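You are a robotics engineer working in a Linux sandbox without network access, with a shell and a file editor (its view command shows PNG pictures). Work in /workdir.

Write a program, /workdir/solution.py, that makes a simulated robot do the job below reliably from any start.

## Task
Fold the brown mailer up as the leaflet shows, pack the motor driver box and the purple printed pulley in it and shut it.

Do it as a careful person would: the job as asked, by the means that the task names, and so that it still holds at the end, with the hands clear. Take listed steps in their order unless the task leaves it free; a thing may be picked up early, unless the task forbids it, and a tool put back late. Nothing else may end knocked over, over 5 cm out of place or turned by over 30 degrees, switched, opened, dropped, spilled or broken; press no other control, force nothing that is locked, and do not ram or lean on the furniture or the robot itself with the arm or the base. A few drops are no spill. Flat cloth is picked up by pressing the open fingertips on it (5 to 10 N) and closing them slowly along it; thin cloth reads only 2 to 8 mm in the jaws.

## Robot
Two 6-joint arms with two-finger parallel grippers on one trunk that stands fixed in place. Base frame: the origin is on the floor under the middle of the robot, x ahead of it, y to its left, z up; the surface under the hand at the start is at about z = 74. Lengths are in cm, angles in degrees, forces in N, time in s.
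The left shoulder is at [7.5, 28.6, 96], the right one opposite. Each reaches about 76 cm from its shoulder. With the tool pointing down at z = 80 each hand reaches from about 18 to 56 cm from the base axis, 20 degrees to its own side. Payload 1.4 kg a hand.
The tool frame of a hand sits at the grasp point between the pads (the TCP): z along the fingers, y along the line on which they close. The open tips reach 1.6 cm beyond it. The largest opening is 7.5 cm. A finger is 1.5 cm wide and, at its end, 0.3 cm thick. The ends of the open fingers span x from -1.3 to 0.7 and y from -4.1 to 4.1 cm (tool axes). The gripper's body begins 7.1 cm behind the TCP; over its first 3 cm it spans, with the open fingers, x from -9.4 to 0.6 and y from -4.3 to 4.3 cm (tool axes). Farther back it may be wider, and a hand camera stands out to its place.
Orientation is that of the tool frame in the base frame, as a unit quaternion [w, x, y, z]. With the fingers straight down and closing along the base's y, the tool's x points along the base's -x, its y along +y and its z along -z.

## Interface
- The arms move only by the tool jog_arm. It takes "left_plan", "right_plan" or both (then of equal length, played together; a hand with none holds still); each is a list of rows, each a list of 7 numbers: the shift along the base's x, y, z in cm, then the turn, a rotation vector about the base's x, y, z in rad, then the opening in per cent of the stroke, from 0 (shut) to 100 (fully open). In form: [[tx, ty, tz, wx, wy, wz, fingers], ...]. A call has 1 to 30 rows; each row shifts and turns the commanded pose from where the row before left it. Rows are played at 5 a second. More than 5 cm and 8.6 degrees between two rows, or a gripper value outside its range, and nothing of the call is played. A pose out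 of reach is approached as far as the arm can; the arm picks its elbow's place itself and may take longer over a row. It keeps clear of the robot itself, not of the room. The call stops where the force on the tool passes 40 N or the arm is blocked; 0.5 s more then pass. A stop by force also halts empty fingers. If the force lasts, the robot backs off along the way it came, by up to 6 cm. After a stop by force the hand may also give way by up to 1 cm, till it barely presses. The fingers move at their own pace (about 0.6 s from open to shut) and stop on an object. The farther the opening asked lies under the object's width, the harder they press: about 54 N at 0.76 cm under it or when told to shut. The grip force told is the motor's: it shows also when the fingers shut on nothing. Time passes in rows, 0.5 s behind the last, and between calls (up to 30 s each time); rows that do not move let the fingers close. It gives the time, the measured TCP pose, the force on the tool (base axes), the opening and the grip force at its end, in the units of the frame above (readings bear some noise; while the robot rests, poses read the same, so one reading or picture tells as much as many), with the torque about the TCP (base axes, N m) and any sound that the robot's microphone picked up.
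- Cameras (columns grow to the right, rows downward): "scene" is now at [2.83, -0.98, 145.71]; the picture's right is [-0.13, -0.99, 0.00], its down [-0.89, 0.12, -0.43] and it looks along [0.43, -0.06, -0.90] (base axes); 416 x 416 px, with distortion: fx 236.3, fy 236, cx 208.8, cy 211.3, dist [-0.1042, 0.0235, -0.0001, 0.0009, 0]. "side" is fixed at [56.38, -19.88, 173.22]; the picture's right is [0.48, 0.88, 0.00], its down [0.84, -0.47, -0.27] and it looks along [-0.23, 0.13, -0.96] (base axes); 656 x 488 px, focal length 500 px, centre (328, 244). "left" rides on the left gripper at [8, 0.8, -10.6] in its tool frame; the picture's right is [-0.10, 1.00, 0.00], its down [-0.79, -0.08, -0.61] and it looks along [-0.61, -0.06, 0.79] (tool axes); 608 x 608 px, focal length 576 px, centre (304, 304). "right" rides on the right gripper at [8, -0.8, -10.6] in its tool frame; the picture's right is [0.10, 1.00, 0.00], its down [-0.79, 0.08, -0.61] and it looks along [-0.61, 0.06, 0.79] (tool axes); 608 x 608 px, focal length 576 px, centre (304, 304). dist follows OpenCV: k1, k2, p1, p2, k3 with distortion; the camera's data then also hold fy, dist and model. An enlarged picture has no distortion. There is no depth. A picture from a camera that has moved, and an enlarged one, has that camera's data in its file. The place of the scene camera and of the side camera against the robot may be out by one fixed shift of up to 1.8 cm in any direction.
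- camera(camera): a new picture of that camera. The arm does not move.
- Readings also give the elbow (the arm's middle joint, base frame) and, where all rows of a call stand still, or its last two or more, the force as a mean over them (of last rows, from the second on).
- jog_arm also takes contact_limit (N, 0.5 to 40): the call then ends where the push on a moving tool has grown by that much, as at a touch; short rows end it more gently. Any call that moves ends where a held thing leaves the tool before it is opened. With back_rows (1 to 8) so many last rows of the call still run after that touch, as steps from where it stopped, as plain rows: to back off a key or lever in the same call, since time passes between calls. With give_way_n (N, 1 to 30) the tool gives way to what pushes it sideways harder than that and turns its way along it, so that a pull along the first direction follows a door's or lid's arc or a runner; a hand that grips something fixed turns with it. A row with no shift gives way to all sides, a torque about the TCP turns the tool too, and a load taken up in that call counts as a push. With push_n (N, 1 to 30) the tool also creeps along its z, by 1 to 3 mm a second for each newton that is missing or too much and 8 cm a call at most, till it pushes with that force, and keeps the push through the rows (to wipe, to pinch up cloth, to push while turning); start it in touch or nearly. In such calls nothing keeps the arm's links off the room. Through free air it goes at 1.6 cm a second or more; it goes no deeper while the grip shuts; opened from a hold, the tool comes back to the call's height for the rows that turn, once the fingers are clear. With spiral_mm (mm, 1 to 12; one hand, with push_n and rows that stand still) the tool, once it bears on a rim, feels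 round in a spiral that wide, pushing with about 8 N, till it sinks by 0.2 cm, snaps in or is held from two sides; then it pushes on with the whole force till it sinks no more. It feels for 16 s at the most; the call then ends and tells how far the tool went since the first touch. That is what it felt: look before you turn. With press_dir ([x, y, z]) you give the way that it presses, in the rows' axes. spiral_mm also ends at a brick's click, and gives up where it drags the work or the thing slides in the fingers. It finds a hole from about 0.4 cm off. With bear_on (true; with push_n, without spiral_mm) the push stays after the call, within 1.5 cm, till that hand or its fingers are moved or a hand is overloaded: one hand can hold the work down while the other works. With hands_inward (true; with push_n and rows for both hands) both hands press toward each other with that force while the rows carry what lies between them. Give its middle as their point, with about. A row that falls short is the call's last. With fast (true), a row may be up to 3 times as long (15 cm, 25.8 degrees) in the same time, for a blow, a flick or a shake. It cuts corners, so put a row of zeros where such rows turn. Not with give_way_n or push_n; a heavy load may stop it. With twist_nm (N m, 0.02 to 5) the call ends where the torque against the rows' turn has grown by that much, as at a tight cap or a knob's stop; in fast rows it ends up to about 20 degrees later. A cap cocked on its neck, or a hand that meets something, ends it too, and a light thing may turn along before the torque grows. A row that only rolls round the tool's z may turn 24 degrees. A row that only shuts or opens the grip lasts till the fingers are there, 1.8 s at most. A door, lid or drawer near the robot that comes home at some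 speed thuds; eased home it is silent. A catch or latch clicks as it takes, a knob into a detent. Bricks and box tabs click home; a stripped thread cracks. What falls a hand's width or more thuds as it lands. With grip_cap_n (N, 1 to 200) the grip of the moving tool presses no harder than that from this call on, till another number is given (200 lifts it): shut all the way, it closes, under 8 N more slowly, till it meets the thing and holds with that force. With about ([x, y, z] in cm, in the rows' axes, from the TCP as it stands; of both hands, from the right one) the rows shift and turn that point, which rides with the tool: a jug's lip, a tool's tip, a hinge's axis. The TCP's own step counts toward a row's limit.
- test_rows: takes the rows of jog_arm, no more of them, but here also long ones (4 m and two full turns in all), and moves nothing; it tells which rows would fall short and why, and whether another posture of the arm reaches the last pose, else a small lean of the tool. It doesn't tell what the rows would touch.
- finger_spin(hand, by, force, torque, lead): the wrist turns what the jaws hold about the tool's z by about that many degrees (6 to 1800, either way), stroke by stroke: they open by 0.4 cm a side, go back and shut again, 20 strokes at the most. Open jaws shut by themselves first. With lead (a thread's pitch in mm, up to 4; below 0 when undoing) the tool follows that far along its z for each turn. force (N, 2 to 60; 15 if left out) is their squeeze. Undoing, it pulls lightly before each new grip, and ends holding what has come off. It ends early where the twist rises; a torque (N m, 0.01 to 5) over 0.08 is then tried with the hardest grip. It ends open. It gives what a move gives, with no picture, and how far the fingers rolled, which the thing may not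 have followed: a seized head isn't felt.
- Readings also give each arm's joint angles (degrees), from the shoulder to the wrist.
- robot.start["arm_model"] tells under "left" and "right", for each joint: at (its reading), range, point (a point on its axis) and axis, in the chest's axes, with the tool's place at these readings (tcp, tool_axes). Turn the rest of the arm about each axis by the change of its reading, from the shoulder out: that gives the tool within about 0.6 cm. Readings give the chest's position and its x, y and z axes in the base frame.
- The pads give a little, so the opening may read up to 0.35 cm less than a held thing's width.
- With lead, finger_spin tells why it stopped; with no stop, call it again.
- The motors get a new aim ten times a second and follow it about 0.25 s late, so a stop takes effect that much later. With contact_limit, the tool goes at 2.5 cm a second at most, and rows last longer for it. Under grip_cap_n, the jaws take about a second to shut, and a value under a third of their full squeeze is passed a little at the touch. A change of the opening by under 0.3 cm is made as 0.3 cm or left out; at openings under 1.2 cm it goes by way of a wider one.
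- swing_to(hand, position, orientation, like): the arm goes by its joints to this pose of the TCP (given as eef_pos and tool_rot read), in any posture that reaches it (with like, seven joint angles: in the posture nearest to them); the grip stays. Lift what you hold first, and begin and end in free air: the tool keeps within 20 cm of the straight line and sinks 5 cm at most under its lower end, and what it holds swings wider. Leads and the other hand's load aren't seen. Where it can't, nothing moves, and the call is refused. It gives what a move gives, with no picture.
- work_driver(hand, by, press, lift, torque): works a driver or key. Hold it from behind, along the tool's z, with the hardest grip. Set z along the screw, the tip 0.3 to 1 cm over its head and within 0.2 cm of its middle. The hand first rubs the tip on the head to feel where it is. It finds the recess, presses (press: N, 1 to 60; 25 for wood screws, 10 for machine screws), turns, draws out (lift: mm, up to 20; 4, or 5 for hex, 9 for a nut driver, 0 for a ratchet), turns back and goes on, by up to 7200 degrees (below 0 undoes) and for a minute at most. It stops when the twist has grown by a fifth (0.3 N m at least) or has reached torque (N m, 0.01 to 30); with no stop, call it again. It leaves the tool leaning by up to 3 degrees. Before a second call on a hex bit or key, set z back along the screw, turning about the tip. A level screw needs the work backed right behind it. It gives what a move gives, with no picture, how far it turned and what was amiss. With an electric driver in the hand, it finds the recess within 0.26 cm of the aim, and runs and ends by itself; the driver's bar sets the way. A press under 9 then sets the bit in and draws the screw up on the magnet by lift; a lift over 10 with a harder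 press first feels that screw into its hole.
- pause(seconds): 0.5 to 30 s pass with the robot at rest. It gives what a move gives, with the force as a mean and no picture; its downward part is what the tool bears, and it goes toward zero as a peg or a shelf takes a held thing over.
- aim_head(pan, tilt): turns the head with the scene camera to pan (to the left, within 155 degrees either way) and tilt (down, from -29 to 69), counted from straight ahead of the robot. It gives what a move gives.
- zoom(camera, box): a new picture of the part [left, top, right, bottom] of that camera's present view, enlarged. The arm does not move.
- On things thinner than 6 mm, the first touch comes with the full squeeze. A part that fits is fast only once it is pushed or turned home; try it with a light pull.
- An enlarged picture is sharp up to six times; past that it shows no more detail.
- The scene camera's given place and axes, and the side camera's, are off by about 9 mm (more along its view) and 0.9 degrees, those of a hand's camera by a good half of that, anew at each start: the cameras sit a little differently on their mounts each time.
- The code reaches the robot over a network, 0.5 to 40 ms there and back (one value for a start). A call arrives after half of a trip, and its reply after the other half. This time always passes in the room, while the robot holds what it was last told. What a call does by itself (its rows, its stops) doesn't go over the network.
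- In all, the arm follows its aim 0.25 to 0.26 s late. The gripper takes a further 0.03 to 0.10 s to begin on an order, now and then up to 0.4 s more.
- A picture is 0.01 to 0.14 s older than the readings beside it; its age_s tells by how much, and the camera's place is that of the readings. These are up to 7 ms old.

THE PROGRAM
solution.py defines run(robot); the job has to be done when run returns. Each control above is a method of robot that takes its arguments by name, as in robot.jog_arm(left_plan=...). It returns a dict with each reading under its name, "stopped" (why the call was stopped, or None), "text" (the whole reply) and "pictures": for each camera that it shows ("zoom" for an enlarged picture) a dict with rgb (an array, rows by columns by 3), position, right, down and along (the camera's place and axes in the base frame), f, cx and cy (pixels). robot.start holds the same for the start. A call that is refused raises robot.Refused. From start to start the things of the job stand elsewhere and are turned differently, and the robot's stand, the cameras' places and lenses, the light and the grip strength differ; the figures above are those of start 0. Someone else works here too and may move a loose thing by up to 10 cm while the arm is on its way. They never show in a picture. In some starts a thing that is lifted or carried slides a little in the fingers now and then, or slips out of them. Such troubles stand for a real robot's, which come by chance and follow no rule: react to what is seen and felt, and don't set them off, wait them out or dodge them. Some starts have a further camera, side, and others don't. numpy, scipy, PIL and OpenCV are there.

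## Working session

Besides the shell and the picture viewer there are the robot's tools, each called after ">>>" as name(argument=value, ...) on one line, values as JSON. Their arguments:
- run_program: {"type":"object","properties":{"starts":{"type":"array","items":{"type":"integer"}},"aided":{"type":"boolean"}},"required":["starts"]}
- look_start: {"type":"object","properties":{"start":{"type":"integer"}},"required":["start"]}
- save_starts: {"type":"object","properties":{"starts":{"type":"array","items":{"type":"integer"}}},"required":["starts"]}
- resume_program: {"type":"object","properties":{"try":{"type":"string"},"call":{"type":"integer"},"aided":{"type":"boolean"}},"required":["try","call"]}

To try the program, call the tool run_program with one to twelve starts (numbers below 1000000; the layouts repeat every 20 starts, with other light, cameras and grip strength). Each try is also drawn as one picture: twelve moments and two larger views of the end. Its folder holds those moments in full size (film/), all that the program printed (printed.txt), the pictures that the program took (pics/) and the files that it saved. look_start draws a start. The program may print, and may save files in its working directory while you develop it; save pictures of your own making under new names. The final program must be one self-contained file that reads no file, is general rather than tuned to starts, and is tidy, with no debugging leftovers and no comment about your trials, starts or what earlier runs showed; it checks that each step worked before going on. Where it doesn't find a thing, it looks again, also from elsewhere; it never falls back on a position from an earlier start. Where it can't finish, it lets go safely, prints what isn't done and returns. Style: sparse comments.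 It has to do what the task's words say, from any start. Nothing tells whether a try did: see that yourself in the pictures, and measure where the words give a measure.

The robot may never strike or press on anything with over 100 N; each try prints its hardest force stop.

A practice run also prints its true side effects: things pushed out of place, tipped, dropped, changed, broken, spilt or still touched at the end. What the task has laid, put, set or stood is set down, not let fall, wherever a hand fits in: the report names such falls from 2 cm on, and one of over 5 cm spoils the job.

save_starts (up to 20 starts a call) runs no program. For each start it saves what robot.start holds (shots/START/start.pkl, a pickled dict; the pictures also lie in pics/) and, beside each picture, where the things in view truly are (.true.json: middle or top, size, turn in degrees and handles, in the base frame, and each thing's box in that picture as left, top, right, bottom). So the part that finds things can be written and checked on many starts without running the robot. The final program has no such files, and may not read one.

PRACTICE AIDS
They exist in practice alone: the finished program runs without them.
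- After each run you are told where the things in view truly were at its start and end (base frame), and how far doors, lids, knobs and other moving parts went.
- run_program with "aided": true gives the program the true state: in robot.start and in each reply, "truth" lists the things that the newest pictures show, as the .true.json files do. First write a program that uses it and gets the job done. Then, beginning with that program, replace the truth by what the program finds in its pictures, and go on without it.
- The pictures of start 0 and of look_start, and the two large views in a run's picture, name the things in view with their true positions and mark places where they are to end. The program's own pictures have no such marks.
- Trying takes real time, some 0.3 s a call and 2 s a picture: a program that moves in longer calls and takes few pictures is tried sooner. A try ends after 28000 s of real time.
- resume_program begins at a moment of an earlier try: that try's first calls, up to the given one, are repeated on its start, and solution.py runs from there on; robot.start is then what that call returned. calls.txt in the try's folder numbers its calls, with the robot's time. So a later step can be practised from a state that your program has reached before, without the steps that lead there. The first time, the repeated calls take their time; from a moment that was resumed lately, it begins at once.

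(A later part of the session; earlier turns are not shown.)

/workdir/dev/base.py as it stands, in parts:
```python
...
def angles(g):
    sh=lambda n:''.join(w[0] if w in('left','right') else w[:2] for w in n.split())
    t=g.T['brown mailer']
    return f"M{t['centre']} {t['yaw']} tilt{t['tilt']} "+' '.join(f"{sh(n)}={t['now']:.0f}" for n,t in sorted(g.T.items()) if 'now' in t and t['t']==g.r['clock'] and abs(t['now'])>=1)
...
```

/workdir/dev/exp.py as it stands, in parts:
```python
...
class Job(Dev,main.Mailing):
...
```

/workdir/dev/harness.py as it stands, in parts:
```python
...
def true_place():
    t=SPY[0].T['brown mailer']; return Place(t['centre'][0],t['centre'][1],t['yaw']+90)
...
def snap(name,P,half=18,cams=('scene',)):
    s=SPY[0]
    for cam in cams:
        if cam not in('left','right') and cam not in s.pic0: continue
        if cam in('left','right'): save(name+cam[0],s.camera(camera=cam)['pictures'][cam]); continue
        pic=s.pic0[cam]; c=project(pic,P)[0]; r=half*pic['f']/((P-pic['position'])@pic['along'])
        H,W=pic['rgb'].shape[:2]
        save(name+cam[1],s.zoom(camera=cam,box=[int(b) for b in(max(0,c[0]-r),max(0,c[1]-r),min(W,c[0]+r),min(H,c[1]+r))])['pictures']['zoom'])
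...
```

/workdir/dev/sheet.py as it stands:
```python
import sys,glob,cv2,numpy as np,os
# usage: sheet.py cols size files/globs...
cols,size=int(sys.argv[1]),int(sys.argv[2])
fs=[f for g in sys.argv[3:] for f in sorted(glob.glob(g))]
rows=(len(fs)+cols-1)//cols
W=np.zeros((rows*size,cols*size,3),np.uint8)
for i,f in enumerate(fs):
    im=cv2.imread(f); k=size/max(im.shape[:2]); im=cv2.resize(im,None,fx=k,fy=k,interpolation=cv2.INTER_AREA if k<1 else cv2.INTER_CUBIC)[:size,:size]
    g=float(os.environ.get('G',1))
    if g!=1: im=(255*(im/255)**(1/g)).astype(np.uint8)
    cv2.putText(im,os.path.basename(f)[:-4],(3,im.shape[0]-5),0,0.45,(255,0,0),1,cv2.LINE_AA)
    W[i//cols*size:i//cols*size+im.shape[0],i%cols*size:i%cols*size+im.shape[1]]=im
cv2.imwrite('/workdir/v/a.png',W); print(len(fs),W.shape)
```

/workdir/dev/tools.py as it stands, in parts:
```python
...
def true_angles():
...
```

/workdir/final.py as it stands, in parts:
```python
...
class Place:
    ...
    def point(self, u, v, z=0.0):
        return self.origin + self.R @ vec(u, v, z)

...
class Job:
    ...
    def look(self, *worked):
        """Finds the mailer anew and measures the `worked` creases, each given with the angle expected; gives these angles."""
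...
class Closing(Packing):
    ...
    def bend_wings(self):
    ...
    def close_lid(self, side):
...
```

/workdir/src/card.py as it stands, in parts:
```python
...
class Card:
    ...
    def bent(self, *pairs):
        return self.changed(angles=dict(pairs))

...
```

```bash
cd /workdir/dev; for d in 102_start210 100_start211 100_start218; do echo == $d; grep -E 'steer|press_h|fold_t' ../runs/$d/log.txt | cut -c1-150 | sed -n '5,17p'; done; sed -n 1,200p ../src/job.py
```

```text
== 102_start210
389 fold_t152: lid=20 tuck=60 r4.2,-0.4 | l -2.6,0.0,16.8 e0.4,-0.2,0.5 r-2,-4,-0 F2,-2,3 w7.1 f-/tuck0.1@0
390 fold_t152: lid=28 tuck=62 r4.0,-0.4 | l -4.0,0.1,15.3 e0.1,-0.4,0.5 r-2,-3,-0 F2,-1,4 w7.1 f-/tuck0.2@0
391 fold_t152: lid=35 tuck=67 r3.9,-0.4 | l -4.8,0.1,14.0 e-0.2,-0.5,0.5 r-2,-2,-1 F-0,-0,4 w7.1 f-/tuck0.2@0
392 fold_t152: M33.5,-1.0,-4 lid=38 tuck=74 r3.9,-0.3 | l -5.1,0.2,12.9 e-0.7,-0.6,0.6 r-2,-2,-1 F-1,-2,5 w7.1 f-/tuck0.1@0
393 fold_t152: M33.6,-1.0,-4 lid=43 tuck=81 r3.8,-0.3 | l -5.2,0.1,11.6 e-1.1,-0.7,0.4 r-2,-0,-1 F-2,-0,4 w7.1 f-/tuck0.1@0
394 fold_t152: M33.7,-1.0,-3 lid=45 tuck=90 r3.8,-0.2 | l -5.1,0.2,10.6 e-1.4,-0.7,0.1 r-2,-0,-2 F-2,-1,3 w6.5 f-/tuck*@0
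395 fold_t152: M33.8,-1.0,-3 tuck=102 r3.9,-0.2 | l -4.5,0.2,10.1 e-1.4,-0.6,0.1 r-2,0,-2 F-2,0,3 w5.6 f-/tuck*@0
396 fold_t152: M33.9,-1.0,-2 tuck=111 r4.0,-0.2 | l -4.0,0.3,9.7 e-1.3,-0.6,0.1 r-2,-0,-2 F-1,-1,4 w4.7 f+/lid0.2@0 f-/tuck*@0
397 fold_t152: M33.9,-1.1,-2 lid=43 tuck=124 r4.1,-0.2 | l -3.1,0.2,9.6 e-0.7,-0.7,0.3 r-2,-2,-1 F-1,-1,5 w4.0 f+/lid*@0 f-/tuck*@0
398 fold_t152: lid=48 r4.0,-0.2 | l -3.3,0.2,8.9 e-0.4,-0.7,0.3 r-2,-2,-1 F-0,-1,3 w4.0 f+/lid0.1@0 f-/tuck0.0@0
399 fold_t152: lid=52 r4.0,-0.3 | l -3.6,0.1,8.3 e-0.2,-0.8,0.4 r-2,-2,-1 F-0,-1,5 w4.0 f+/lid*@0 f-/tuck0.1@0
400 fold_t152: lid=54 r4.0,-0.4 | l -3.8,0.0,8.0 e0.1,-0.7,0.7 r-3,-3,-1 F-1,0,4 w4.0 f+/lid0.1@0 f-/tuck0.2@0
401 fold_t152: lid=59 r4.0,-0.5 | l -4.0,-0.1,7.3 e0.1,-0.8,0.9 r-3,-3,-0 F2,-2,3 w4.1 f+/lid0.1@0 f-/tuck0.3@0
== 100_start211
376 fold_t136: lid=26 tuck=66 r4.3,-0.3 | l -3.8,0.0,15.3 e0.2,-0.4,0.8 r-1,-2,0 F2,-1,3 w7.0 f-/tuck0.1@0
377 fold_t136: lid=32 tuck=70 r4.1,-0.2 | l -4.6,0.1,14.0 e-0.2,-0.5,0.8 r-1,-1,-0 F-0,0,5 w7.0 f-/tuck0.1@0
378 fold_t136: M34.0,-0.8,0 lid=36 tuck=76 r4.0,-0.2 | l -4.8,0.1,13.0 e-0.4,-0.8,1.0 r-2,-0,-1 F-3,3,3 w7.0 f-/tuck*@0
379 fold_t136: lid=39 tuck=86 r3.9,-0.2 | l -4.7,0.2,11.9 e-0.6,-0.7,1.0 r-1,0,-1 F-2,1,4 w7.0 f-/tuck*@0
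380 fold_t136: M34.2,-0.9,1 lid=44 tuck=93 r3.9,-0.2 | l -5.0,0.3,10.5 e-0.8,-0.8,0.6 r-1,1,-1 F-1,1,4 w6.5 f-/tuck0.1@0
381 fold_t136: M34.3,-0.9,1 tuck=99 r3.9,-0.2 | l -4.7,0.3,10.0 e-1.0,-0.8,0.5 r-1,1,-1 F-2,-0,4 w5.6 f-/tuck*@0
382 fold_t136: M34.4,-0.9,2 tuck=106 r3.9,-0.1 | l -4.3,0.3,9.7 e-1.2,-0.9,0.6 r-1,1,-1 F-3,0,2 w4.7 f+/lid0.1@0 f-/tuck*@0
383 fold_t136: M34.5,-0.9,2 lid=47 tuck=113 r3.8,-0.2 | l -3.9,0.2,9.5 e-1.0,-0.9,0.7 r-2,1,-1 F-4,2,3 w4.3 f+/lid*@0 f-/tuck*@0
384 fold_t136: tuck=122 r4.1,-0.2 | l -3.5,0.2,8.8 e-0.5,-0.9,0.7 r-2,-0,-1 F-1,-1,4 w4.2 f+/lid*@0 f-/tuck0.1@0
385 fold_t136: M34.5,-0.9,3 lid=52 r4.1,-0.3 | l -3.7,0.2,8.2 e-0.2,-0.9,0.7 r-2,-1,-0 F-2,3,3 w4.2 f+/lid*@0 f-/tuck0.1@0
386 fold_t136: lid=54 r4.2,-0.4 | l -3.9,0.2,7.8 e-0.0,-0.9,1.0 r-2,-1,-0 F-0,-0,3 w4.2 f+/lid*@0 f-/tuck0.2@0
387 fold_t136: lid=59 r4.1,-0.4 | l -4.1,0.1,7.1 e0.1,-0.8,1.2 r-2,-2,0 F-0,-0,3 w4.2 f+/lid*@0 f-/tuck0.2@0
== 100_start218
410 fold_t136: lid=27 tuck=66 r3.9,-0.2 | l -3.6,0.4,15.2 e0.1,-0.3,0.6 r-2,-0,-0 F1,-0,4 w7.1 f-/tuck*@0
411 fold_t136: lid=33 tuck=70 r3.8,-0.3 | l -4.4,0.5,13.9 e-0.4,-0.4,0.7 r-2,0,-1 F0,-0,4 w7.1 f-/tuck0.1@0
412 fold_t136: M33.6,-1.3,-1 lid=40 r3.7,-0.2 | l -5.1,0.5,12.9 e-0.5,-0.5,0.8 r-2,1,-1 F-1,0,4 w7.1 f-/tuck*@0
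413 fold_t136: M33.9,-1.3,-1 lid=46 tuck=72 r3.6,-0.3 | l -5.7,0.5,11.5 e-1.0,-0.6,0.5 r-2,2,-1 F0,-1,4 w7.1 f-/tuck0.1@0
414 fold_t136: M34.3,-1.3,1 lid=51 tuck=75 r3.6,-0.3 | l -6.0,0.6,10.5 e-1.5,-0.7,0.2 r-2,3,-2 F-3,-0,4 w6.5 f-/tuck0.1@0
415 fold_t136: M34.7,-1.2,1 tuck=82 r3.5,-0.3 | l -5.8,0.6,10.0 e-1.8,-0.6,0.1 r-2,4,-2 F-4,1,3 w5.6 f-/tuck0.1@0
416 fold_t136: M34.9,-1.2,1 tuck=98 r3.4,-0.3 | l -5.0,0.6,9.5 e-2.0,-0.5,-0.0 r-1,4,-2 F-2,-3,3 w4.7 f+/lid0.1@0 f-/tuck0.1@0
417 fold_t136: tuck=111 r3.2,-0.2 | l -4.2,0.6,9.4 e-1.7,-0.5,0.1 r-2,4,-2 F-7,2,4 w4.0 f+/lid*@0 f-/tuck0.1@0
418 fold_t136: M35.0,-1.1,1 lid=56 tuck=117 r3.3,-0.4 | l -4.3,0.5,8.4 e-1.5,-0.4,-0.3 r-1,3,-2 F-3,-0,1 w4.1 f+/lid*@0 f-/tuck0.2@0
419 fold_t136: lid=60 r3.3,-0.3 | l -4.3,0.5,7.8 e-1.3,-0.4,-0.5 r-1,3,-1 F-1,-4,2 w4.0 f+/lid*@0 f-/tuck0.1@0
420 fold_t136: r3.5,-0.4 | l -4.4,0.5,7.5 e-1.1,-0.4,-0.3 r-1,3,-1 F-2,-1,2 w4.0 f+/lid*@0 f-/tuck0.2@0
421 fold_t136: lid=62 r3.6,-0.4 | l -4.5,0.5,7.1 e-0.9,-0.4,0.0 r-1,2,-1 F-3,4,6 w4.0 f+/lid*@0 f-/tuck0.3@0
from things import *

FLOOR = Place(0, 0, 0)
TIP = (0, 0, 1.6)
SURVEY = [((-2, 14, 16), (0, 0, -15)), ((-2, 14, 8), (0, 15, -10)), ((-2, 16, 5), (0, 45, 0)), ((0, 12, 12), (-45, 0, 0)),
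          ((0, 8, 10), (-90, 0, 10)), ((0, 8, 6), (-90, 0, 30)), ((-5, 4, 8), (-90, -20, 0)), ((0, 0, 14), (-120, 0, -10)),
          ((0, -4, 12), (-90, 0, 10)), ((6, 10, 12), (-30, 20, 10)), ((10, 10, 6), (0, 20, 20)), ((3, 16, 11), (-50, 30, -5))]


class Job:
    loose = "back", "lid"

    def __init__(self, robot):
        self.robot = robot
        self.arms = Arms(robot)
        self.eyes = Eyes(robot, self.arms)
        self.card = self.backdrop = self.lane = self.lead = self.holder = self.load = None

    def at(self, side, at, angles, gap=0.0, ref=TIP, force=None):
        return self.card.place.pose(side, at, tool(*angles), gap, ref, force)

    def tip(self, side, ref=TIP):
        """Where a point of the hand is, in the mailer's frame and as for the left hand."""
        pose, mirror = self.arms.read(side), vec(1, side, 1)
        return self.card.place.local(pose.p + pose.R @ (vec(*ref) * mirror)) * mirror

    def both(self, goals, step=1.5, turn=6.0, **options):
        if not self.arms.move(goals, step, turn, **options):
            raise Failed("an arm was stopped: " + (self.arms.now["stopped"] or "out of reach"))

    def go(self, side, *poses, **options):
        self.both({side: poses}, **options)

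    def travel(self, side, pose, height=12.0):
        if not self.arms.travel({side: pose}, height):
            raise Failed("an arm was stopped on its way")

    def park(self, *sides):
        goals = {side: FLOOR.pose(side, (27, 40, 18), tool(), OPEN) for side in sides or NAME}
        if not self.arms.travel(goals, 14):
            for side, goal in goals.items():
                if not self.arms.move({side: goal}):
                    self.arms.swing(side, goal)

    def pinches_card(self, side):
        return 0.1 < self.arms.read(side).gap < 1

    def picture(self, point, half):
        view = self.eyes.scene(point, half)
        view.discount({side: self.arms.read(side) for side in NAME}, self.backdrop)
        return view

    def look(self, *worked):
        """Finds the mailer anew and measures the `worked` creases, each given with the angle expected; gives these angles."""
        expected = self.card.bent(*worked)
        loose = dict.fromkeys(self.loose if expected.angles["back"] else (), 3)
        spreads = {**loose, **{crease: 5 for crease, _ in worked}}
        for half in (26, 38, 48):
            view = self.picture(expected.place.point(3, 0, 3), half)
            card = expected if half == 26 else locate(view, expected, half - 24, range(-45, 46, 3))[0]
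            card = follow(view, card, loose)[0]
            for crease, angle in worked:
                card = card.bent((crease, gauge(view, card.bent((crease, angle)), crease)))
            card, quality = follow(view, card, spreads)
            if quality > 0.62:
                self.card, self.quality = card, quality
                return [card.angles[crease] for crease, _ in worked]
        raise Failed("the mailer is not to be seen as it should stand")

    def stayed(self):
        """Looks whether the mailer still is where it was last seen."""
        before = self.card.place
        self.look()
        return np.linalg.norm(self.card.place.origin - before.origin) < 2.5 and abs(self.card.place.yaw - before.yaw) < 8

    def approach(self, side, pose, height=12.0):
        """Travels to the pose on the mailer that `pose` gives, and again if the mailer has moved meanwhile."""
        for _ in range(3):
            self.travel(side, pose(), height)
            if self.stayed():
                return
        raise Failed("the mailer keeps moving")

    def find(self, kind):
        near = vec(42, 14 * kind.side, TABLE)
        for side in (None, *NAME):
            place = spot(self.picture(near, 48), kind, near, 45)
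            if place:
                return spot(self.picture(place.origin, 11), kind, place.origin, 4) or place
            if side:
                self.travel(side, FLOOR.pose(side, (32, 28, 21), tool(), OPEN), 18)
                place = spot(self.eyes.hand(side), kind, near, 45)
                self.park(side)
                if place:
                    return place
        raise Failed(f"the {kind.name} was not found")

    def choose_lane(self):
        """The mailer is folded midway between the two things; the hand on that side leads."""
        self.look()
        self.backdrop = self.picture(vec(46, 0, TABLE), 45).without(self.card)
        self.lane = np.clip(np.mean([self.find(kind).origin[1] for kind in (DRIVER, PULLEY)]), -8, 8)
        self.lead = LEFT if self.lane > 0 else RIGHT

    def find_blank(self):
        for pan, tilt in ((0, 62), (20, 55), (-20, 55)):
            self.eyes.turn_head(pan, tilt)
            view = self.eyes.scene(vec(42, pan / 2, TABLE), 48)
            self.eyes.balance("scene", [view])
            card, match = locate(view, Card(38, 0, 0), 35, range(-180, 180, 3))
            view = self.eyes.scene(card.place.point(7, 0), 27)
            x, _ = fit(lambda x: [(view, card.changed(x))], np.zeros(3), (1, 1, 3), (2.0, 1.2, 0.8))
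            card = card.changed(x)
            views = [self.eyes.scene(card.place.point(*uv), 15) for uv in ((0, 11), (0, -11), (16, 0))]
            error, quality = fit(lambda x: [(v.moved(x[:3], x[3:]), card) for v in views], np.zeros(6),
                                 [1.5] * 3 + [0.02] * 3, (1.0, 0.6, 0.4, 0.25, 0.2))
            note("blank", card.place.origin, card.place.yaw, match, quality, error[:3], np.degrees(error[3:]))
            if match > 0.5 and quality > 0.6:
                self.eyes.head_error, self.card = error, card
                return
        raise Failed("the flat mailer was not found")

    def sight_hand(self, side):
        """Looks at the blank with one hand's camera from many postures."""
        shots, (x, y, _) = [], self.card.place.origin
        place = Place(np.clip(x, 27, 34), y, np.clip(self.card.place.yaw, -15, 15))
        self.eyes.mounts.pop(side, None)
        for at, angles in SURVEY:
            pose = place.pose(side, at, tool(*angles), OPEN)
            if joint_room(side, pose) > 5 and stand_room(side, pose) > 1:
                (self.arms.move if shots else self.arms.travel)({side: pose})
                shots.append((self.arms.reading(side), self.eyes.hand(side)))
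        self.park(side)
        self.eyes.balance(side, [view for _, view in shots])
        note("gains", self.eyes.gains["scene"], self.eyes.gains[side])
        reading, view = shots[0]
        mount = self.eyes.mounts[side] = camera_mount(view, reading, np.max([v.light for _, v in shots], 0))
        fitted = [(reading, *aligned(view, self.card)) for reading, view in shots]
        note("mount", mount[0], vec(*[q for *_, q in fitted]))
        return [Sighting(side, reading, view, self.card, mount) for reading, view, quality in fitted if quality > 0.5]

    def calibrate(self):
        self.park()
        for _ in range(3):
            self.find_blank()
            sightings = self.sight_hand(LEFT) + self.sight_hand(RIGHT)
            arms, misses = fit_arms(sightings)
            note("misses", misses, arms[LEFT][0].frame, "sag", arms[LEFT][0].sag, arms[RIGHT][0].sag)
            if all(sum(s.side == side and miss < 0.5 for s, miss in zip(sightings, misses)) >= 5 for side in NAME):
                return self.adopt(arms)
        raise Failed("the hands' cameras don't agree with the arms")

    def adopt(self, arms):
        """Takes over the arms' errors, and moves the head's picture of the world onto the arms' frame."""
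        frame, eyes = arms[LEFT][0].frame, self.eyes
        back, head = rot(Z, -frame[3]), vec(*eyes.head["position"])

        def moved(p):
            return back @ (p - 35 * X - vec(*frame[:2], 0)) + 35 * X

        self.card = Card(*moved(self.card.place.origin)[:2], self.card.place.yaw - frame[3])
        eyes.head_error = np.r_[moved(head + eyes.head_error[:3]) - head,
                                turn_between(np.eye(3), back @ cv2.Rodrigues(eyes.head_error[3:])[0])]
        self.arms.set_errors({side: ArmError(side, e.offsets, e.sag, frame * vec(0, 0, 1, 0)) for side, (e, _) in arms.items()})
        for side, (_, turn) in arms.items():
            eyes.mounts[side] = (eyes.mounts[side][0], eyes.mounts[side][1] @ cv2.Rodrigues(turn)[0].T)
```

```bash
cd /workdir/dev; cp exp.py exp_base.py; cat >> exp.py <<'E'
lid.TUCK_WAY[8:9]=[(45.3,93,6.2),(45.6,96,5.9),(46,99,5.6),(46.5,102,5.2)]
def _pic(s,name,**k):
    if true_angles()['tuck']>80: snap(name,true_place().point(0,0,8),14,('left','scene','side'))
Job.pic=_pic; Job.PICS=('steer',)
def _shut(s):
    side=-s.lead; s.loose=('lid',); s.card=s.card.bent(('back',90),('lid',s.card.angles['lid']+s.card.angles['back']-90)); s.look(); s.bend_wings(); s.close_lid(side)
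Job.shut=_shut
E
cat geo.py | cut -c1-200 | head -40; sed -n 1,50p ../src/card.py
```

```text
from card import *
from scipy.spatial import ConvexHull
def box(x0,x1,y0,y1,z0,z1): return np.array([(x,y,z) for x in(x0,x1) for y in(y0,y1) for z in(z0,z1)],float)
def cyl(c,r,z0,z1): return np.array([(c[0]+r*cos(a),c[1]+r*sin(a),z) for a in range(0,360,30) for z in(z0,z1)],float)
def parts(side,gap):
    P={}
    for n,s in(('f+',side),('f-',-side)):
        P[n]=np.array([(x,s*(gap/2+y),z) for z,xs,t in((1.6,(-.6,.65),.3),(-5.0,(-6.5,.65),2.1),(-7.1,(-8.4,.65),2.1)) for x in xs for y in(0,t)])
    P['body']=box(-9.4,.6,-4.5,4.5,-10.1,-7.1); P['motor']=cyl((-4.42,0),3.2,-20,-10.1)
    P['cam']=box(7,11.2,.8*side-2.1,.8*side+2.1,-13.6,-9.4); P['rod']=box(-1,8,-.8,.8,-14,-12.5)
    return P
def faces(V):
    h=ConvexHull(V,qhull_options='QJ'); return V[h.simplices]
def cloud(V,d):
    out=[]
    for a,b,c in faces(V):
        n=int(max(np.linalg.norm(b-a),np.linalg.norm(c-a),np.linalg.norm(c-b))/d)+1
        i,j=np.mgrid[0:n+1,0:n+1].reshape(2,-1); k=i+j<=n
        out.append(a+np.outer(i[k]/n,b-a)+np.outer(j[k]/n,c-a))
    P=np.vstack(out); return P[np.unique((P/d*1.5).round(),axis=0,return_index=True)[1]]
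_C={}
def clouds(side,gap):
    k=side,round(gap,1)
    if k not in _C: _C[k]={n:cloud(V,.3 if n[0]=='f' else .7) for n,V in parts(*k).items()}
    return _C[k]
def pname(k): return k if isinstance(k,str) else 'RxL'[k[1]+1]+''.join(w[0] for w in k[0].split()[:-1])+k[0].split()[-1]
def pdist(outline,L):
    a=np.array(outline); b=np.roll(a,-1,0); uv=L[:,None,:2]
    t=np.clip(((uv-a)*(b-a)).sum(2)/(((b-a)**2).sum(1)+1e-9),0,1)
    e=np.linalg.norm(uv-a-t[...,None]*(b-a),axis=2).min(1)*~inside(outline,L)
    return np.hypot(e,np.maximum(np.abs(L[:,2])-THICK/2,0))
def contacts(side,pose,card,near=.35):
    out=[]
    for n,C in clouds(side,pose.gap).items():
        W=C@pose.R.T+pose.p
        if W[:,2].min()<TABLE+near: out.append(f'{n}/T{W[:,2].min()-TABLE:+.1f}')
        for (k,p),R,t in zip(PANELS.items(),card.R,card.t):
            L=(W-t)@R; m=np.abs(L[:,2])<near+.2
            if not m.any(): continue
            d=pdist(p[3],L[m])
from core import *

THICK = 0.28
WALL_U, SIDE_V, EAR_V, WING_V = 5.39, 9.33, 9.0, 8.2
HEIGHT, LID_U, TUCK_U, TOP_V, INNER_V, EDGE_V = 5.88, 11.28, 21.73, 15.21, 15.87, 21.38


def blank_panels():
    """name: (parent, a point of its crease, the way it extends from there, outline), all in the flat blank."""
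    def both(half):
        return half + [(u, -v) for u, v in half[::-1]]

    def across(half):
        return half + [(-u, v) for u, v in half[::-1]]

    notch = [(-11.23 + 1.12 * cos(a), 1.12 * sin(a)) for a in (15, 45, 70, 90)]
    corner = [(24.9 + 2.2 * sin(a), 5.5 + 2.2 * cos(a)) for a in (0, 30, 60, 90)]
    ear = [(5.71, 9.0), (5.71, 13.4), (6.1, 13.82), (9.47, 13.82), (10.87, 11.38), (11.05, 9.0)]
    wing = [(11.58, 8.2), (11.72, 8.97), (12.05, 9.7), (12.68, 10.62), (13.6, 11.5), (16.0, 13.1), (19.35, 13.1), (21.1, 8.2)]
    panels = {"base": (None, (WALL_U, 0), (-1, 0), both([(-WALL_U, SIDE_V), (WALL_U, SIDE_V)])),
              "front": ("base", (-WALL_U, 0), (-1, 0), both(notch + [(-11.23, EAR_V), (-WALL_U, EAR_V)])),
              "back": (None, (WALL_U, 0), (1, 0), both([(WALL_U, EAR_V), (LID_U, EAR_V)])),
              "lid": ("back", (LID_U, 0), (1, 0), both([(LID_U, WING_V), (TUCK_U, WING_V)])),
              "tuck": ("lid", (TUCK_U, 0), (1, 0), both([(TUCK_U, 7.7)] + corner))}
    for s in NAME:
        for name, parent, v, outline in (
                ("front ear", "front", EAR_V, [(-u, v) for u, v in ear]), ("back ear", "back", EAR_V, ear),
                ("wing", "lid", WING_V, wing),
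                ("outer", "base", SIDE_V, across([(WALL_U, SIDE_V), (5.53, 9.83), (5.53, TOP_V)])),
                ("top", ("outer", s), TOP_V, across([(5.09, TOP_V), (5.07, INNER_V)])),
                ("inner", ("top", s), INNER_V, across([(5.07, INNER_V), (4.76, EDGE_V), (3.95, EDGE_V), (3.7, 21.62),
                                                       (1.95, 21.62), (1.7, EDGE_V)]))):
            panels[name, s] = (parent, (0, s * v), (0, s), [(u, s * v) for u, v in outline])
    return panels


PANELS = blank_panels()
SLOTS = [[(a * u, s * v) for u, v in ((1.67, 8.34), (3.97, 8.34), (3.97, 8.85), (1.67, 8.85))] for a in (1, -1) for s in NAME]


def inside(outline, uv):
    a = np.array(outline)
    b = np.roll(a, -1, 0)
    u, v = uv[:, :1], uv[:, 1:2]
    crossing = a[:, 0] + (v - a[:, 1]) * (b[:, 0] - a[:, 0]) / (b[:, 1] - a[:, 1] + 1e-12)
    return (((a[:, 1] > v) != (b[:, 1] > v)) & (u < crossing)).sum(1) % 2 == 1


def rim_points():
    """Points along the panels' rims: panel, place, outward normal, and the panel beyond (-1 at a cut edge)."""
```

>>> resume_program(try="111_start229", call=369, aided=true)

```text
start 229: the program ran to its end; ended at 570 s after 52 calls; force stops 0; side effects: none; picture: runs/112_start229/film.png
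truly, at the start (base frame, cm): brown mailer middle [37.4, -7.9, 74.1], turned -98.0 degrees; motor driver box middle [46.6, 25.0, 74.9], turned 36.0 degrees; brown mailer inside top [37.8, -8.0, 74.3], turned -98.0 degrees; purple printed pulley middle [48.5, -33.8, 74.8], turned 150.0 degrees; brown mailer left front ear middle [30.9, 4.4, 74.1], turned to -0.0 degrees (shut 90.0, open 0.0); brown mailer left wall top middle [39.6, 7.5, 74.1], turned to 0.0 degrees (shut 90.0, open 0.0); brown mailer left outer wall middle [39.1, 4.2, 74.1], turned to -0.0 degrees (shut 90.0, open 0.0); brown mailer left inner wall middle [40.0, 10.7, 74.1], turned to 0.0 degrees (shut 90.0, open 0.0); brown mailer front wall middle [29.2, -6.8, 74.1], turned to 0.0 degrees (shut 90.0, open 0.0); brown mailer left back ear middle [47.1, 2.2, 74.1], turned to 0.0 degrees (shut 90.0, open 0.0); brown mailer back wall middle [45.7, -9.1, 74.1], turned to -0.0 degrees (shut 90.0, open 0.0); brown mailer left lid wing middle [55.3, 0.0, 74.1], turned to 0.0 degrees (shut 90.0, open 0.0); brown mailer right front ear middle [27.7, -18.1, 74.1], turned to -0.0 degrees (shut 90.0, open 0.0); brown mailer right outer wall middle [35.8, -20.1, 74.1], turned to -0.0 degrees (shut 90.0, open 0.0); brown mailer lid middle [53.8, -10.2, 74.1], turned to -0.0 degrees (shut 90.0, open 0.0); brown mailer right inner wall middle [34.9, -26.6, 74.1], turned to 0.0 degrees (shut 90.0, open 0.0)
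truly, at the end (base frame, cm): brown mailer middle [31.7, 1.0, 74.1], turned -89.0 degrees; motor driver box middle [32.0, 4.8, 75.2], turned -1.0 degrees; brown mailer inside top [32.1, 1.0, 74.3], turned -89.0 degrees; purple printed pulley middle [31.6, -2.1, 75.1], turned 144.0 degrees; brown mailer left lid wing middle [33.3, 9.2, 84.4], turned to 90.1 degrees (shut 90.0, open 0.0); brown mailer left wall top middle [31.6, 10.1, 80.1], turned to 79.6 degrees (shut 90.0, open 0.0); brown mailer left outer wall middle [31.6, 10.4, 77.1], turned to 89.6 degrees (shut 90.0, open 0.0); brown mailer right lid wing middle [33.5, -7.1, 84.4], turned to 90.5 degrees (shut 90.0, open 0.0); brown mailer left front ear middle [28.6, 10.0, 77.0], turned to 89.5 degrees (shut 90.0, open 0.0); brown mailer left inner wall middle [31.6, 9.7, 77.3], turned to 99.6 degrees (shut 90.0, open 0.0); brown mailer right wall top middle [31.8, -8.0, 80.1], turned to 80.7 degrees (shut 90.0, open 0.0); brown mailer left back ear middle [34.6, 10.1, 76.9], turned to 89.5 degrees (shut 90.0, open 0.0); brown mailer right outer wall middle [31.8, -8.3, 77.1], turned to 89.6 degrees (shut 90.0, open 0.0); brown mailer right back ear middle [34.8, -7.9, 76.9], turned to 89.5 degrees (shut 90.0, open 0.0); brown mailer right inner wall middle [31.8, -7.6, 77.3], turned to 98.6 degrees (shut 90.0, open 0.0); brown mailer right front ear middle [28.8, -8.0, 77.0], turned to 89.5 degrees (shut 90.0, open 0.0)
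truly, parts that move: brown mailer left front ear turns from 90 (shut) to 0 (open) degrees: -0 at the start, -0 to 163.4 on the way, 89.5 at the end; brown mailer left wall top turns from 90 (shut) to 0 (open) degrees: 0 at the start, -0.2 to 99.4 on the way, 79.6 at the end; brown mailer left outer wall turns from 90 (shut) to 0 (open) degrees: -0 at the start, -0 to 90.4 on the way, 89.6 at the end; brown mailer left inner wall turns from 90 (shut) to 0 (open) degrees: 0 at the start, 0 to 114.2 on the way, 99.6 at the end; brown mailer front wall turns from 90 (shut) to 0 (open) degrees: 0 at the start, 0 to 89.5 on the way, 89.4 at the end; brown mailer left back ear turns from 90 (shut) to 0 (open) degrees: 0 at the start, -49 to 155.2 on the way, 89.5 at the end; brown mailer back wall turns from 90 (shut) to 0 (open) degrees: -0 at the start, -0 to 155.4 on the way, 90.3 at the end; brown mailer left lid wing turns from 90 (shut) to 0 (open) degrees: 0 at the start, 0 to 167.9 on the way, 90.1 at the end
```

```bash
cd /workdir/dev; grep -E 'steer|press_h|fold_t' ../runs/112_start229/log.txt | cut -c1-150 | sed -n '7,22p'; ls ../runs/112_start229/s; python3 sheet.py 4 320 $(ls ../runs/112_start229/s/*l.png | head -8)
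```

```text
392 steer151: lid=35 tuck=79 r4.2,-0.1 | l -4.8,0.5,12.8 e-0.4,-0.4,0.4 r-2,-2,-1 F-2,-1,4 w6.9 f-/tuck*@-0
393 steer151: M33.8,0.2,1 lid=38 tuck=87 r4.2,-0.1 | l -4.9,0.5,11.7 e-0.9,-0.4,0.4 r-2,-1,-1 F1,-2,3 w6.9 f-/tuck*@0
397 steer151: lid=41 tuck=95 r4.2,-0.1 | l -4.7,0.5,10.8 e-0.9,-0.4,0.3 r-2,-1,-1 F-1,-1,2 w6.5 f-/tuck*@0
401 steer151: tuck=99 r4.2,-0.1 | l -4.5,0.5,10.6 e-0.9,-0.4,0.3 r-2,-1,-1 F-2,1,4 w6.2 f-/tuck*@0
405 steer151: tuck=102 r4.3,-0.1 | l -4.3,0.5,10.3 e-0.9,-0.5,0.3 r-2,-1,-1 F-2,-0,2 w5.9 f-/tuck*@0
409 steer151: M33.8,0.2,2 lid=30 r5.8,1.0 | l -3.6,0.6,10.2 e-0.3,-0.4,0.4 r-2,-2,-0 F-1,1,3 w5.7 f+/lid*@0 f-/tuck*@1
414 steer151: M33.6,0.0,2 lid=22 tuck=108 r6.0,1.5 | l -2.4,0.6,10.7 e0.9,-0.5,1.1 r-2,-3,0 F-2,1,2 w5.2 f+/lid*@2 f+/tuck0.0@3 f-/tuck*@1
394_steerl.png
395_steerc.png
396_steeri.png
398_steerl.png
399_steerc.png
400_steeri.png
402_steerl.png
403_steerc.png
404_steeri.png
406_steerl.png
407_steerc.png
408_steeri.png
410_steerl.png
411_steerc.png
412_steeri.png
415_steerl.png
416_steerc.png
417_steeri.png
6 (640, 1280, 3)
```

View /workdir/v/a.png

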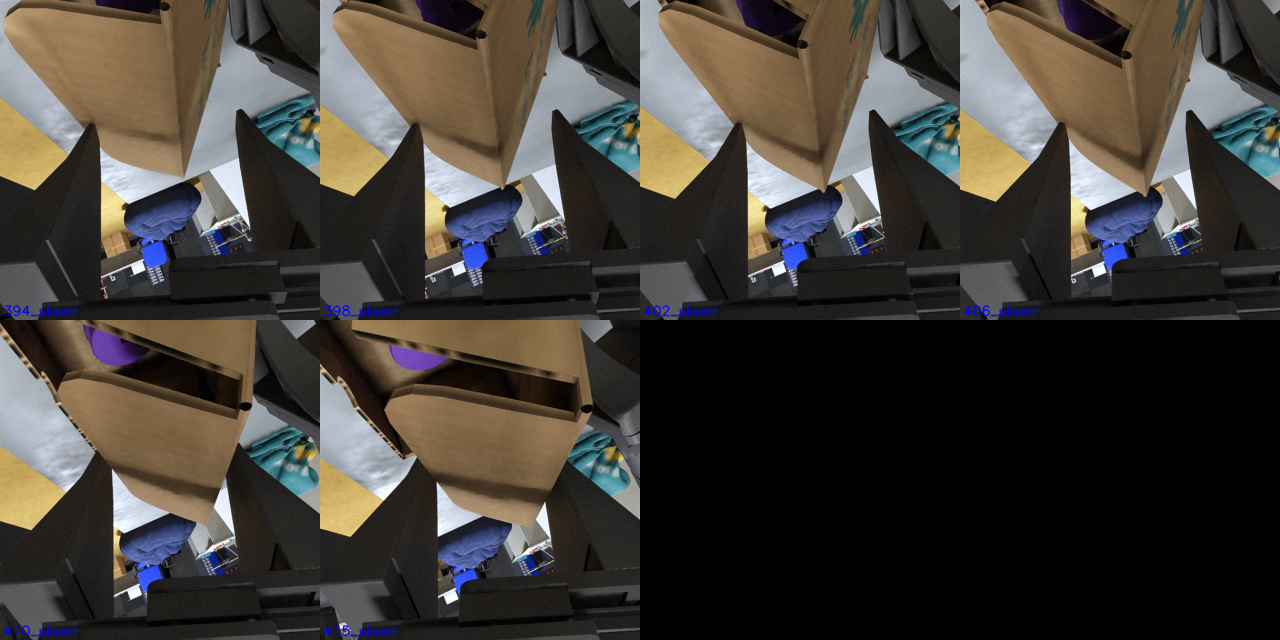

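```bash
cd /workdir/dev; cat ../src/eyes.py | sed -n 1,75p; sed -n 60,114p ../src/card.py; ls ../runs/112_start229/pics | sed -n 1,40p | tr '\n' ' '
```

```text
from view import *


def fingertips(light):
    """Where the two open fingertips lie in a hand camera's picture."""
    window = cv2.normalize(light[120:450], None, 0, 255, cv2.NORM_MINMAX).astype(np.uint8)
    dark = cv2.threshold(window, 0, 1, cv2.THRESH_BINARY_INV + cv2.THRESH_OTSU)[1]
    parts = cv2.connectedComponents(cv2.morphologyEx(dark, cv2.MORPH_OPEN, np.ones((3, 3), np.uint8)))[1]
    tips = []
    for half in np.array_split(parts[-40:], 2, axis=1):
        rows, columns = np.nonzero(parts == np.bincount(half.ravel(), half.ravel() > 0).argmax())
        top = rows < rows.min() + 10
        tips.append((columns[top].mean(), rows[top].mean() + 120))
    return np.array(tips)


def camera_mount(view, reading, light):
    """The hand camera's place and axes in the tool frame, the place corrected by where it sees the fingertips."""
    eye, axes = reading.R.T @ (view.eye - reading.p), view.axes @ reading.R
    rays = np.c_[(fingertips(light) - view.centre) / view.f, [1, 1]] @ axes
    apart = vec(0, OPEN + 0.38, 0)
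    depths = np.linalg.lstsq(np.c_[-rays[0], rays[1]], apart, rcond=None)[0]
    seen = vec(0.53, 0, 1.5) - depths @ rays / 2
    sound = np.linalg.norm(seen - eye) < 2.0 and np.linalg.norm(np.c_[-rays[0], rays[1]] @ depths - apart) < 0.4
    return (seen if sound else eye), axes


def aligned(view, card):
    """A hand camera's view, moved so that it agrees with the flat blank; and how well it does."""
    cell = 8
    n, margin = view.rgb.shape[0] // cell, int(view.f * np.radians(9) / cell)
    grid = (np.mgrid[-margin:n + margin, -margin:n + margin][::-1].reshape(2, -1).T + 0.5) * cell - 0.5
    shape = np.isfinite(card.hits(view.eye, view.on_plane(grid, TABLE + THICK)).min(1)).reshape(n + 2 * margin, -1)
    brown, light = (cv2.resize(image, (n, n), interpolation=cv2.INTER_AREA) for image in (view.brown, view.light))
    evidence = (brown - 0.5) * (light > np.percentile(light, 80) - 0.6)
    score = cv2.matchTemplate(shape.astype(np.float32), evidence.astype(np.float32), cv2.TM_CCORR)
    down, right = (np.array(np.unravel_index(score.argmax(), score.shape)) - margin) * cell / view.f
    start = np.r_[0, 0, 0, view.axes[1] * right - view.axes[0] * down]
    x, quality = fit(lambda x: [(view.moved(x[:3], x[3:]), card)], start, [1] * 3 + [0.06] * 3, (1.5, 1.2, 0.8, 0.5, 0.3, 0.2))
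    return view.moved(x[:3], x[3:]), quality


class Sighting:
    """A hand's true pose as its camera tells it, with a weight for each direction."""

    def __init__(self, side, reading, view, card, mount):
        self.side, self.reading = side, reading
        self.q = joints(side, reading)[0]
        self.torques = weight_torques(self.q)
        self.R = view.axes.T @ mount[1]
        self.p = view.eye - self.R @ mount[0]
        edges = Edges(view, card)
        edges.find(0.2)

        def misfit(x):
            return edges.misfit(view.moved(x[:3] + np.cross(x[3:], view.eye - self.p), x[3:]), card)

        J = np.array([(misfit(1e-3 * d) - misfit(np.zeros(6))) / 1e-3 for d in np.eye(6)]).T / 0.25
        spread = np.linalg.inv(J.T @ J + 1e-3 * np.eye(6)) + np.diag([0.1] * 3 + [0.004] * 3) ** 2
        self.weight = np.linalg.cholesky(np.linalg.inv(spread)).T

    def misfit(self, error, mount_turn):
        pose = error.true(self.reading, self.q, self.torques)
        return np.r_[self.p - pose.p, turn_between(pose.R @ cv2.Rodrigues(mount_turn)[0], self.R)]


def fit_arms(sightings):
    """Each arm's error and its camera's turn on the mount, and how far each sighting stays off them."""
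    sag = vec(0.1, 0.1, 0.1, 0.65, 0.65, 0.65)
    spread = np.r_[[3] * 6, 0.5 * sag, [0.01] * 3]

    def model(x):
        parts = dict(zip(NAME, x[4:].reshape(2, -1) * spread))
        return {side: (ArmError(side, c[:6], sag + c[6:12], x[:4] * vec(2, 2, 0.5, 1.5)), c[12:]) for side, c in parts.items()}

            rows += [[i, *(a + (b - a) * (j + 0.5) / n), *normal] for j in range(n)]
    rows = np.array(rows)
    beyond = np.full(len(rows), -1)
    probe = rows[:, 1:3] + 0.03 * rows[:, 3:5]
    for i, panel in enumerate(PANELS.values()):
        beyond[inside(panel[3], probe) & (rows[:, 0] != i)] = i
    return rows[:, 0].astype(int), rows[:, 1:3], rows[:, 3:5], beyond


RIM_PANEL, RIM_AT, RIM_OUT, RIM_BEYOND = rim_points()


class Card:
    """The mailer as it stands: its place, the slope of the base and the back wall, and the angle of each other crease."""

    def __init__(self, x, y, yaw, angles=None):
        self.place, self.angles = Place(x, y, yaw), {name: (angles or {}).get(name, 0.0) for name in PANELS}
        frames = {None: (self.place.R, self.place.origin + THICK / 2 * Z)}
        for name, (parent, at, out, _) in PANELS.items():
            R, t = frames[parent]
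            turn = rot(vec(out[1], -out[0], 0), self.angles[name])
            frames[name] = (R @ turn, t + R @ (vec(*at, 0) - turn @ vec(*at, 0)))
        self.R, self.t = (np.array([frames[name][k] for name in PANELS]) for k in (0, 1))

    def changed(self, by=(0, 0, 0), angles=None):
        x, y = self.place.origin[:2]
        return Card(x + by[0], y + by[1], self.place.yaw + by[2], {**self.angles, **(angles or {})})

    def bent(self, *pairs):
        return self.changed(angles=dict(pairs))

    def frame(self, panel):
        i = list(PANELS).index(panel)
        return Pose(self.t[i], self.R[i], 0.0)

    def pose(self, panel, side, at, R, gap=0.0, ref=(0, 0, 1.6)):
        """A hand's pose on a panel, written as for the left hand on the flat blank."""
        pose = Pose(vec(*at) - R @ vec(*ref), R, gap)
        return carried(mirrored(pose) if side == RIGHT else pose, self.frame(panel))

    def points(self, panel, uvz):
        return np.einsum("nij,nj->ni", self.R[panel], uvz) + self.t[panel]

    def outlines(self):
        return [np.array(panel[3]) @ R[:, :2].T + t for panel, R, t in zip(PANELS.values(), self.R, self.t)]

    def hits(self, eye, points):
        """For each ray from the eye through a point, and each panel: how far along the ray it is met (inf if not)."""
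        out = np.full((len(points), len(PANELS)), np.inf)
        for i, panel in enumerate(PANELS.values()):
            o, d = (eye - self.t[i]) @ self.R[i], (points - eye) @ self.R[i]
            along = -o[2] / (d[:, 2] + 1e-12)
            met = inside(panel[3], o[:2] + d[:, :2] * along[:, None]) & (along > 0)
            out[met, i] = along[met]
        return out
416_zoom.json 416_zoom.png 417_zoom.json 417_zoom.png 419_zoom.json 419_zoom.png 422_zoom.json 422_zoom.png 430_zoom.json 430_zoom.png 441_left.json 441_left.png 442_zoom.json 442_zoom.png 443_zoom.json 443_zoom.png 445_left.json 445_left.png 446_zoom.json 446_zoom.png 447_zoom.json 447_zoom.png 449_left.json 449_left.png 450_zoom.json 450_zoom.png 451_zoom.json 451_zoom.png 453_left.json 453_left.png 454_zoom.json 454_zoom.png 455_zoom.json 455_zoom.png 457_left.json 457_left.png 458_zoom.json 458_zoom.png 459_zoom.json 459_zoom.png 
```

```bash
cd /workdir/dev; cat ../src/view.py
```

```text
from card import *


class View:
    """A picture without distortion, with the place of its camera."""

    def __init__(self, picture, gains=1.0):
        self.f, self.centre = picture["f"], vec(picture["cx"], picture["cy"]) - 0.5
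        self.eye = vec(*picture["position"])
        u, _, vt = np.linalg.svd(np.array([picture["right"], picture["down"], picture["along"]], float))
        self.axes = u @ vt
        self.rgb = cv2.GaussianBlur(np.asarray(picture["rgb"], np.float32), (0, 0), 0.9)
        self.hidden = np.zeros(self.rgb.shape[:2], np.uint8)
        self.tint(gains)

    def tint(self, gains):
        self.rgb = self.rgb * gains
        r, g, b = np.moveaxis(self.rgb, -1, 0)
        brown = np.clip(((r - b) / (r + 20) - 0.1) / 0.18, 0, 1)
        self.brown = brown * np.clip((0.11 - np.abs((g - b - 0.6 * (r - b)) / (r + 20) + 0.025)) / 0.04, 0, 1)
        self.light, self.likely = np.log(r + g + 30), self.brown

    def table_colours(self):
        """Samples from the middle of the table."""
        rows, columns = np.indices(self.hidden.shape)[:, ::8, ::8].reshape(2, -1)
        x, y, _ = self.on_plane(np.c_[columns, rows], TABLE).T
        return self.rgb[rows, columns][(abs(x - 36) < 16) & (abs(y) < 32)]

    def moved(self, shift, turn):
        other = copy.copy(self)
        other.eye, other.axes = self.eye + shift, self.axes @ Rotation.from_rotvec(turn).as_matrix().T
        return other

    def project(self, points):
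        d = (np.atleast_2d(points) - self.eye) @ self.axes.T
        return self.centre + self.f * d[:, :2] / np.maximum(d[:, 2:], 0.1)

    def on_plane(self, pixels, z):
        pixels = np.atleast_2d(pixels)
        d = np.c_[(pixels - self.centre) / self.f, np.ones(len(pixels))] @ self.axes
        return self.eye + d * ((z - self.eye[2]) / d[:, 2:])

    def scale(self, points):
        """Pixels to the centimetre at these points."""
        return self.f / np.maximum((np.atleast_2d(points) - self.eye) @ self.axes[2], 1.0)

    def overhead(self, image, middle, n, cell):
        """An image of this view as it lies on the level plane through `middle`: rows along x, columns along y."""
        grid = np.mgrid[-n:n + 1, -n:n + 1, :1].reshape(3, -1).T * cell + middle
        pixels = self.project(grid).reshape(2 * n + 1, -1, 2)
        return (sample(image, pixels) * self.holds(pixels)).astype(np.float32)

    def outline(self, card):
        shape = np.zeros_like(self.hidden)
        for outline in card.outlines():
            cv2.fillPoly(shape, [np.round(self.project(outline) * 16).astype(np.int32)], 1, shift=4)
        return shape > 0

    def discount(self, hands, backdrop):
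        """Marks what tells nothing of the card: what the arms and the robot's beam cover, and what is brown without it."""
        for side, pose in hands.items():
            for centres, radius in arm_shapes(side, pose):
                if ((centres - self.eye) @ self.axes[2]).min() > 5:
                    ring = np.array([(cos(a), sin(a)) for a in range(0, 360, 30)]) * (radius + 0.5)
                    points = self.project(centres)[:, None] + self.scale(centres)[:, None, None] * ring
                    cv2.fillConvexPoly(self.hidden, cv2.convexHull(points.reshape(-1, 2).astype(np.int32)), 1)
        pixels = np.moveaxis(np.indices(self.hidden.shape)[::-1], 0, -1)
        self.hidden[self.on_plane(pixels.reshape(-1, 2), 96)[:, 0].reshape(self.hidden.shape) < 14.4] = 1
        on_table = self.on_plane(pixels.reshape(-1, 2), TABLE)
        behind = sample(backdrop.likely, backdrop.project(on_table).reshape(pixels.shape)) if backdrop else 0
        self.likely = np.where(self.hidden, 0.5, self.brown * (1 - behind / 2))

    def without(self, card):
        """Leaves the card out of what is brown, so that the view can serve as a backdrop."""
        self.likely = cv2.dilate(self.brown * (1 - cv2.dilate(self.outline(card).astype(np.uint8), np.ones((7, 7)))), np.ones((3, 3)))
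        return self

    def holds(self, pixels, margin=2):
        within = ((pixels > margin) & (pixels < vec(*self.rgb.shape[1::-1]) - 1 - margin)).all(-1)
        column, row = np.moveaxis(pixels * within[..., None], -1, 0).astype(int)
        return within & (self.hidden[row, column] == 0)


def sample(image, pixels):
    pixels = pixels.astype(np.float32)
    return cv2.remap(image, pixels[..., 0], pixels[..., 1], cv2.INTER_LINEAR, borderMode=cv2.BORDER_REPLICATE)


class Edges:
    """The edges of the card that a view should show."""

    def __init__(self, view, card):
        normals = card.R[:, :, 2]
        face = np.sign(np.einsum("ij,ij->i", normals, view.eye - card.t))
        local = np.c_[RIM_AT, face[RIM_PANEL] * THICK / 2]
        P = card.points(RIM_PANEL, local)
        out = np.einsum("nij,nj->ni", card.R[RIM_PANEL][:, :, :2], RIM_OUT)
        along = np.cross(normals[RIM_PANEL], out)
        pixel = view.project(P)
        way = (view.project(P + 0.1 * along) - pixel)[:, ::-1] * (1, -1)
        way /= np.linalg.norm(way, axis=1, keepdims=True) + 1e-9
        spread = np.einsum("ni,ni->n", view.project(P + 0.1 * out) - pixel, way) / (0.1 * view.scale(P))
        way *= np.sign(spread)[:, None]
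        bent = np.einsum("ni,ni->n", normals[RIM_PANEL], normals[RIM_BEYOND]) < cos(35)
        keep = np.flatnonzero(view.holds(pixel) & ((RIM_BEYOND < 0) | bent) & (np.abs(spread) > 0.08))
        gap = 0.4 / np.linalg.norm(P[keep] - view.eye, axis=1)
        front = card.hits(view.eye, P[keep] - 0.15 * out[keep])
        front[np.arange(len(keep)), RIM_PANEL[keep]] = np.inf
        keep = keep[front.min(1) > 1 - gap]
        beside = P[keep] + 0.1 * (way[keep] @ view.axes[:2])
        behind = card.hits(view.eye, beside)
        behind[np.arange(len(keep)), RIM_PANEL[keep]] = np.inf
        self.free = np.isinf(behind.min(1))
        self.panel, self.local, self.pixel, self.way = RIM_PANEL[keep], local[keep], pixel[keep], way[keep]
        self.scale, self.view = view.scale(P[keep]), view

    def strengths(self, offsets):
        """How much the picture looks like each edge at these offsets (cm) across it."""
        at = self.pixel[:, None] + self.way[:, None] * (self.scale[:, None] * offsets)[..., None]
        step = 1.6 * self.way[:, None]
        inner, outer = sample(self.view.brown, at - step), sample(self.view.brown, at + step)
        shade = sample(self.view.light, at - step) - sample(self.view.light, at + step)
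        outline = np.maximum(inner - outer, inner * np.clip(shade, 0, 0.6) / 0.6)
        overlap = inner * np.clip(np.abs(shade), 0, 0.25) / 0.25
        return np.where(self.free[:, None], outline, 0.7 * overlap) * self.view.holds(at)

    def find(self, reach):
        """Moves each edge to where the picture shows it, within reach (cm); gives how clearly it shows."""
        offsets = np.linspace(-reach, reach, 2 * int(min(reach * self.scale.max(), 40)) + 3)
        strength = self.strengths(offsets)
        rating = cv2.GaussianBlur((strength * np.exp(-0.5 * (offsets / reach) ** 2)).astype(np.float32), (5, 1), 1.0)
        best = rating.argmax(1)
        self.found = self.pixel + self.way * (self.scale * offsets[best])[:, None]
        self.weight = np.clip((strength[np.arange(len(best)), best] - 0.15) / 0.35, 0, 1)
        return self.weight

    def misfit(self, view, card):
        d = view.project(card.points(self.panel, self.local)) - self.found
        return self.weight * np.einsum("ni,ni->n", d, self.way) / self.scale


def fit(model, start, spread, reaches, guess=None, trust=0.0):
    """Fits the numbers that `model` turns into (view, card) pairs; `spread` tells how far each may be off `start`."""
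    spread = vec(*spread)
    x, unit = np.zeros(len(start)) if guess is None else (guess - start) / spread, np.eye(len(start))
    for reach in reaches:
        edges = [Edges(view, card) for view, card in model(start + x * spread)]
        for e in edges:
            e.find(reach)

        def misfit(x):
            return np.concatenate([e.misfit(*pair) for e, pair in zip(edges, model(start + x * spread))])

        off, step, prior = misfit(x), np.zeros(len(x)), (0.12 * reach) ** 2 + trust
        slope = np.array([(misfit(x + 0.01 * d) - off) / 0.01 for d in unit])
        for _ in range(5):
            weighted = slope / (1 + ((off + step @ slope) / (0.25 * reach)) ** 2)
            step = -np.linalg.solve(weighted @ slope.T + prior * unit, weighted @ off + prior * x)
        x = x + step
    shown = np.concatenate([Edges(view, card).find(0.15) for view, card in model(start + x * spread)] + [[0]])
    return start + x * spread, shown.mean()


def cover(view, card):
    """Square centimetres within the card's outline that look like it, less those that don't."""
    return (2 * view.likely[view.outline(card)] - 1).sum() / view.scale(card.place.origin)[0] ** 2


def follow(view, card, spreads, slide=1.0):
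    """Fits the card's place, and the creases in `spreads`, to a view; also gives how clearly its edges show there."""
    spread = vec(slide, slide, 3 * slide, *spreads.values())

    def model(x):
        return card.changed(x[:3], {name: card.angles[name] + by for name, by in zip(spreads, x[3:])})

    x = np.zeros(len(spread))
    for size in (0.7, 0.7, 0.35):
        for way in np.diag(spread):
            tries = x + np.outer(vec(0, -1, 1, -2, 2) * size, way)
            x = max(tries, key=lambda t: cover(view, model(t)) - 2 * np.sum((t / spread) ** 2))
    x, quality = fit(lambda x: [(view, model(x))], np.zeros(len(x)), spread, (1.0, 0.7, 0.5, 0.35, 0.25), x, 0.1)
    return model(x), quality


def gauge(view, card, crease):
    """The angle at which a crease best explains the view; where little shows, the one it has."""
    def rating(by):
        bent = card.changed(angles={crease: card.angles[crease] + by})
        return cover(view, bent) + 1.5 * (Edges(view, bent).find(0.2) - 0.6).sum() - 2 * min((by / 8) ** 2, 2)

    lowest = -36 if "ear" in crease[0] else -4
    return card.angles[crease] + max((by for by in range(-132, 100, 4) if lowest <= card.angles[crease] + by < 110), key=rating)
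```

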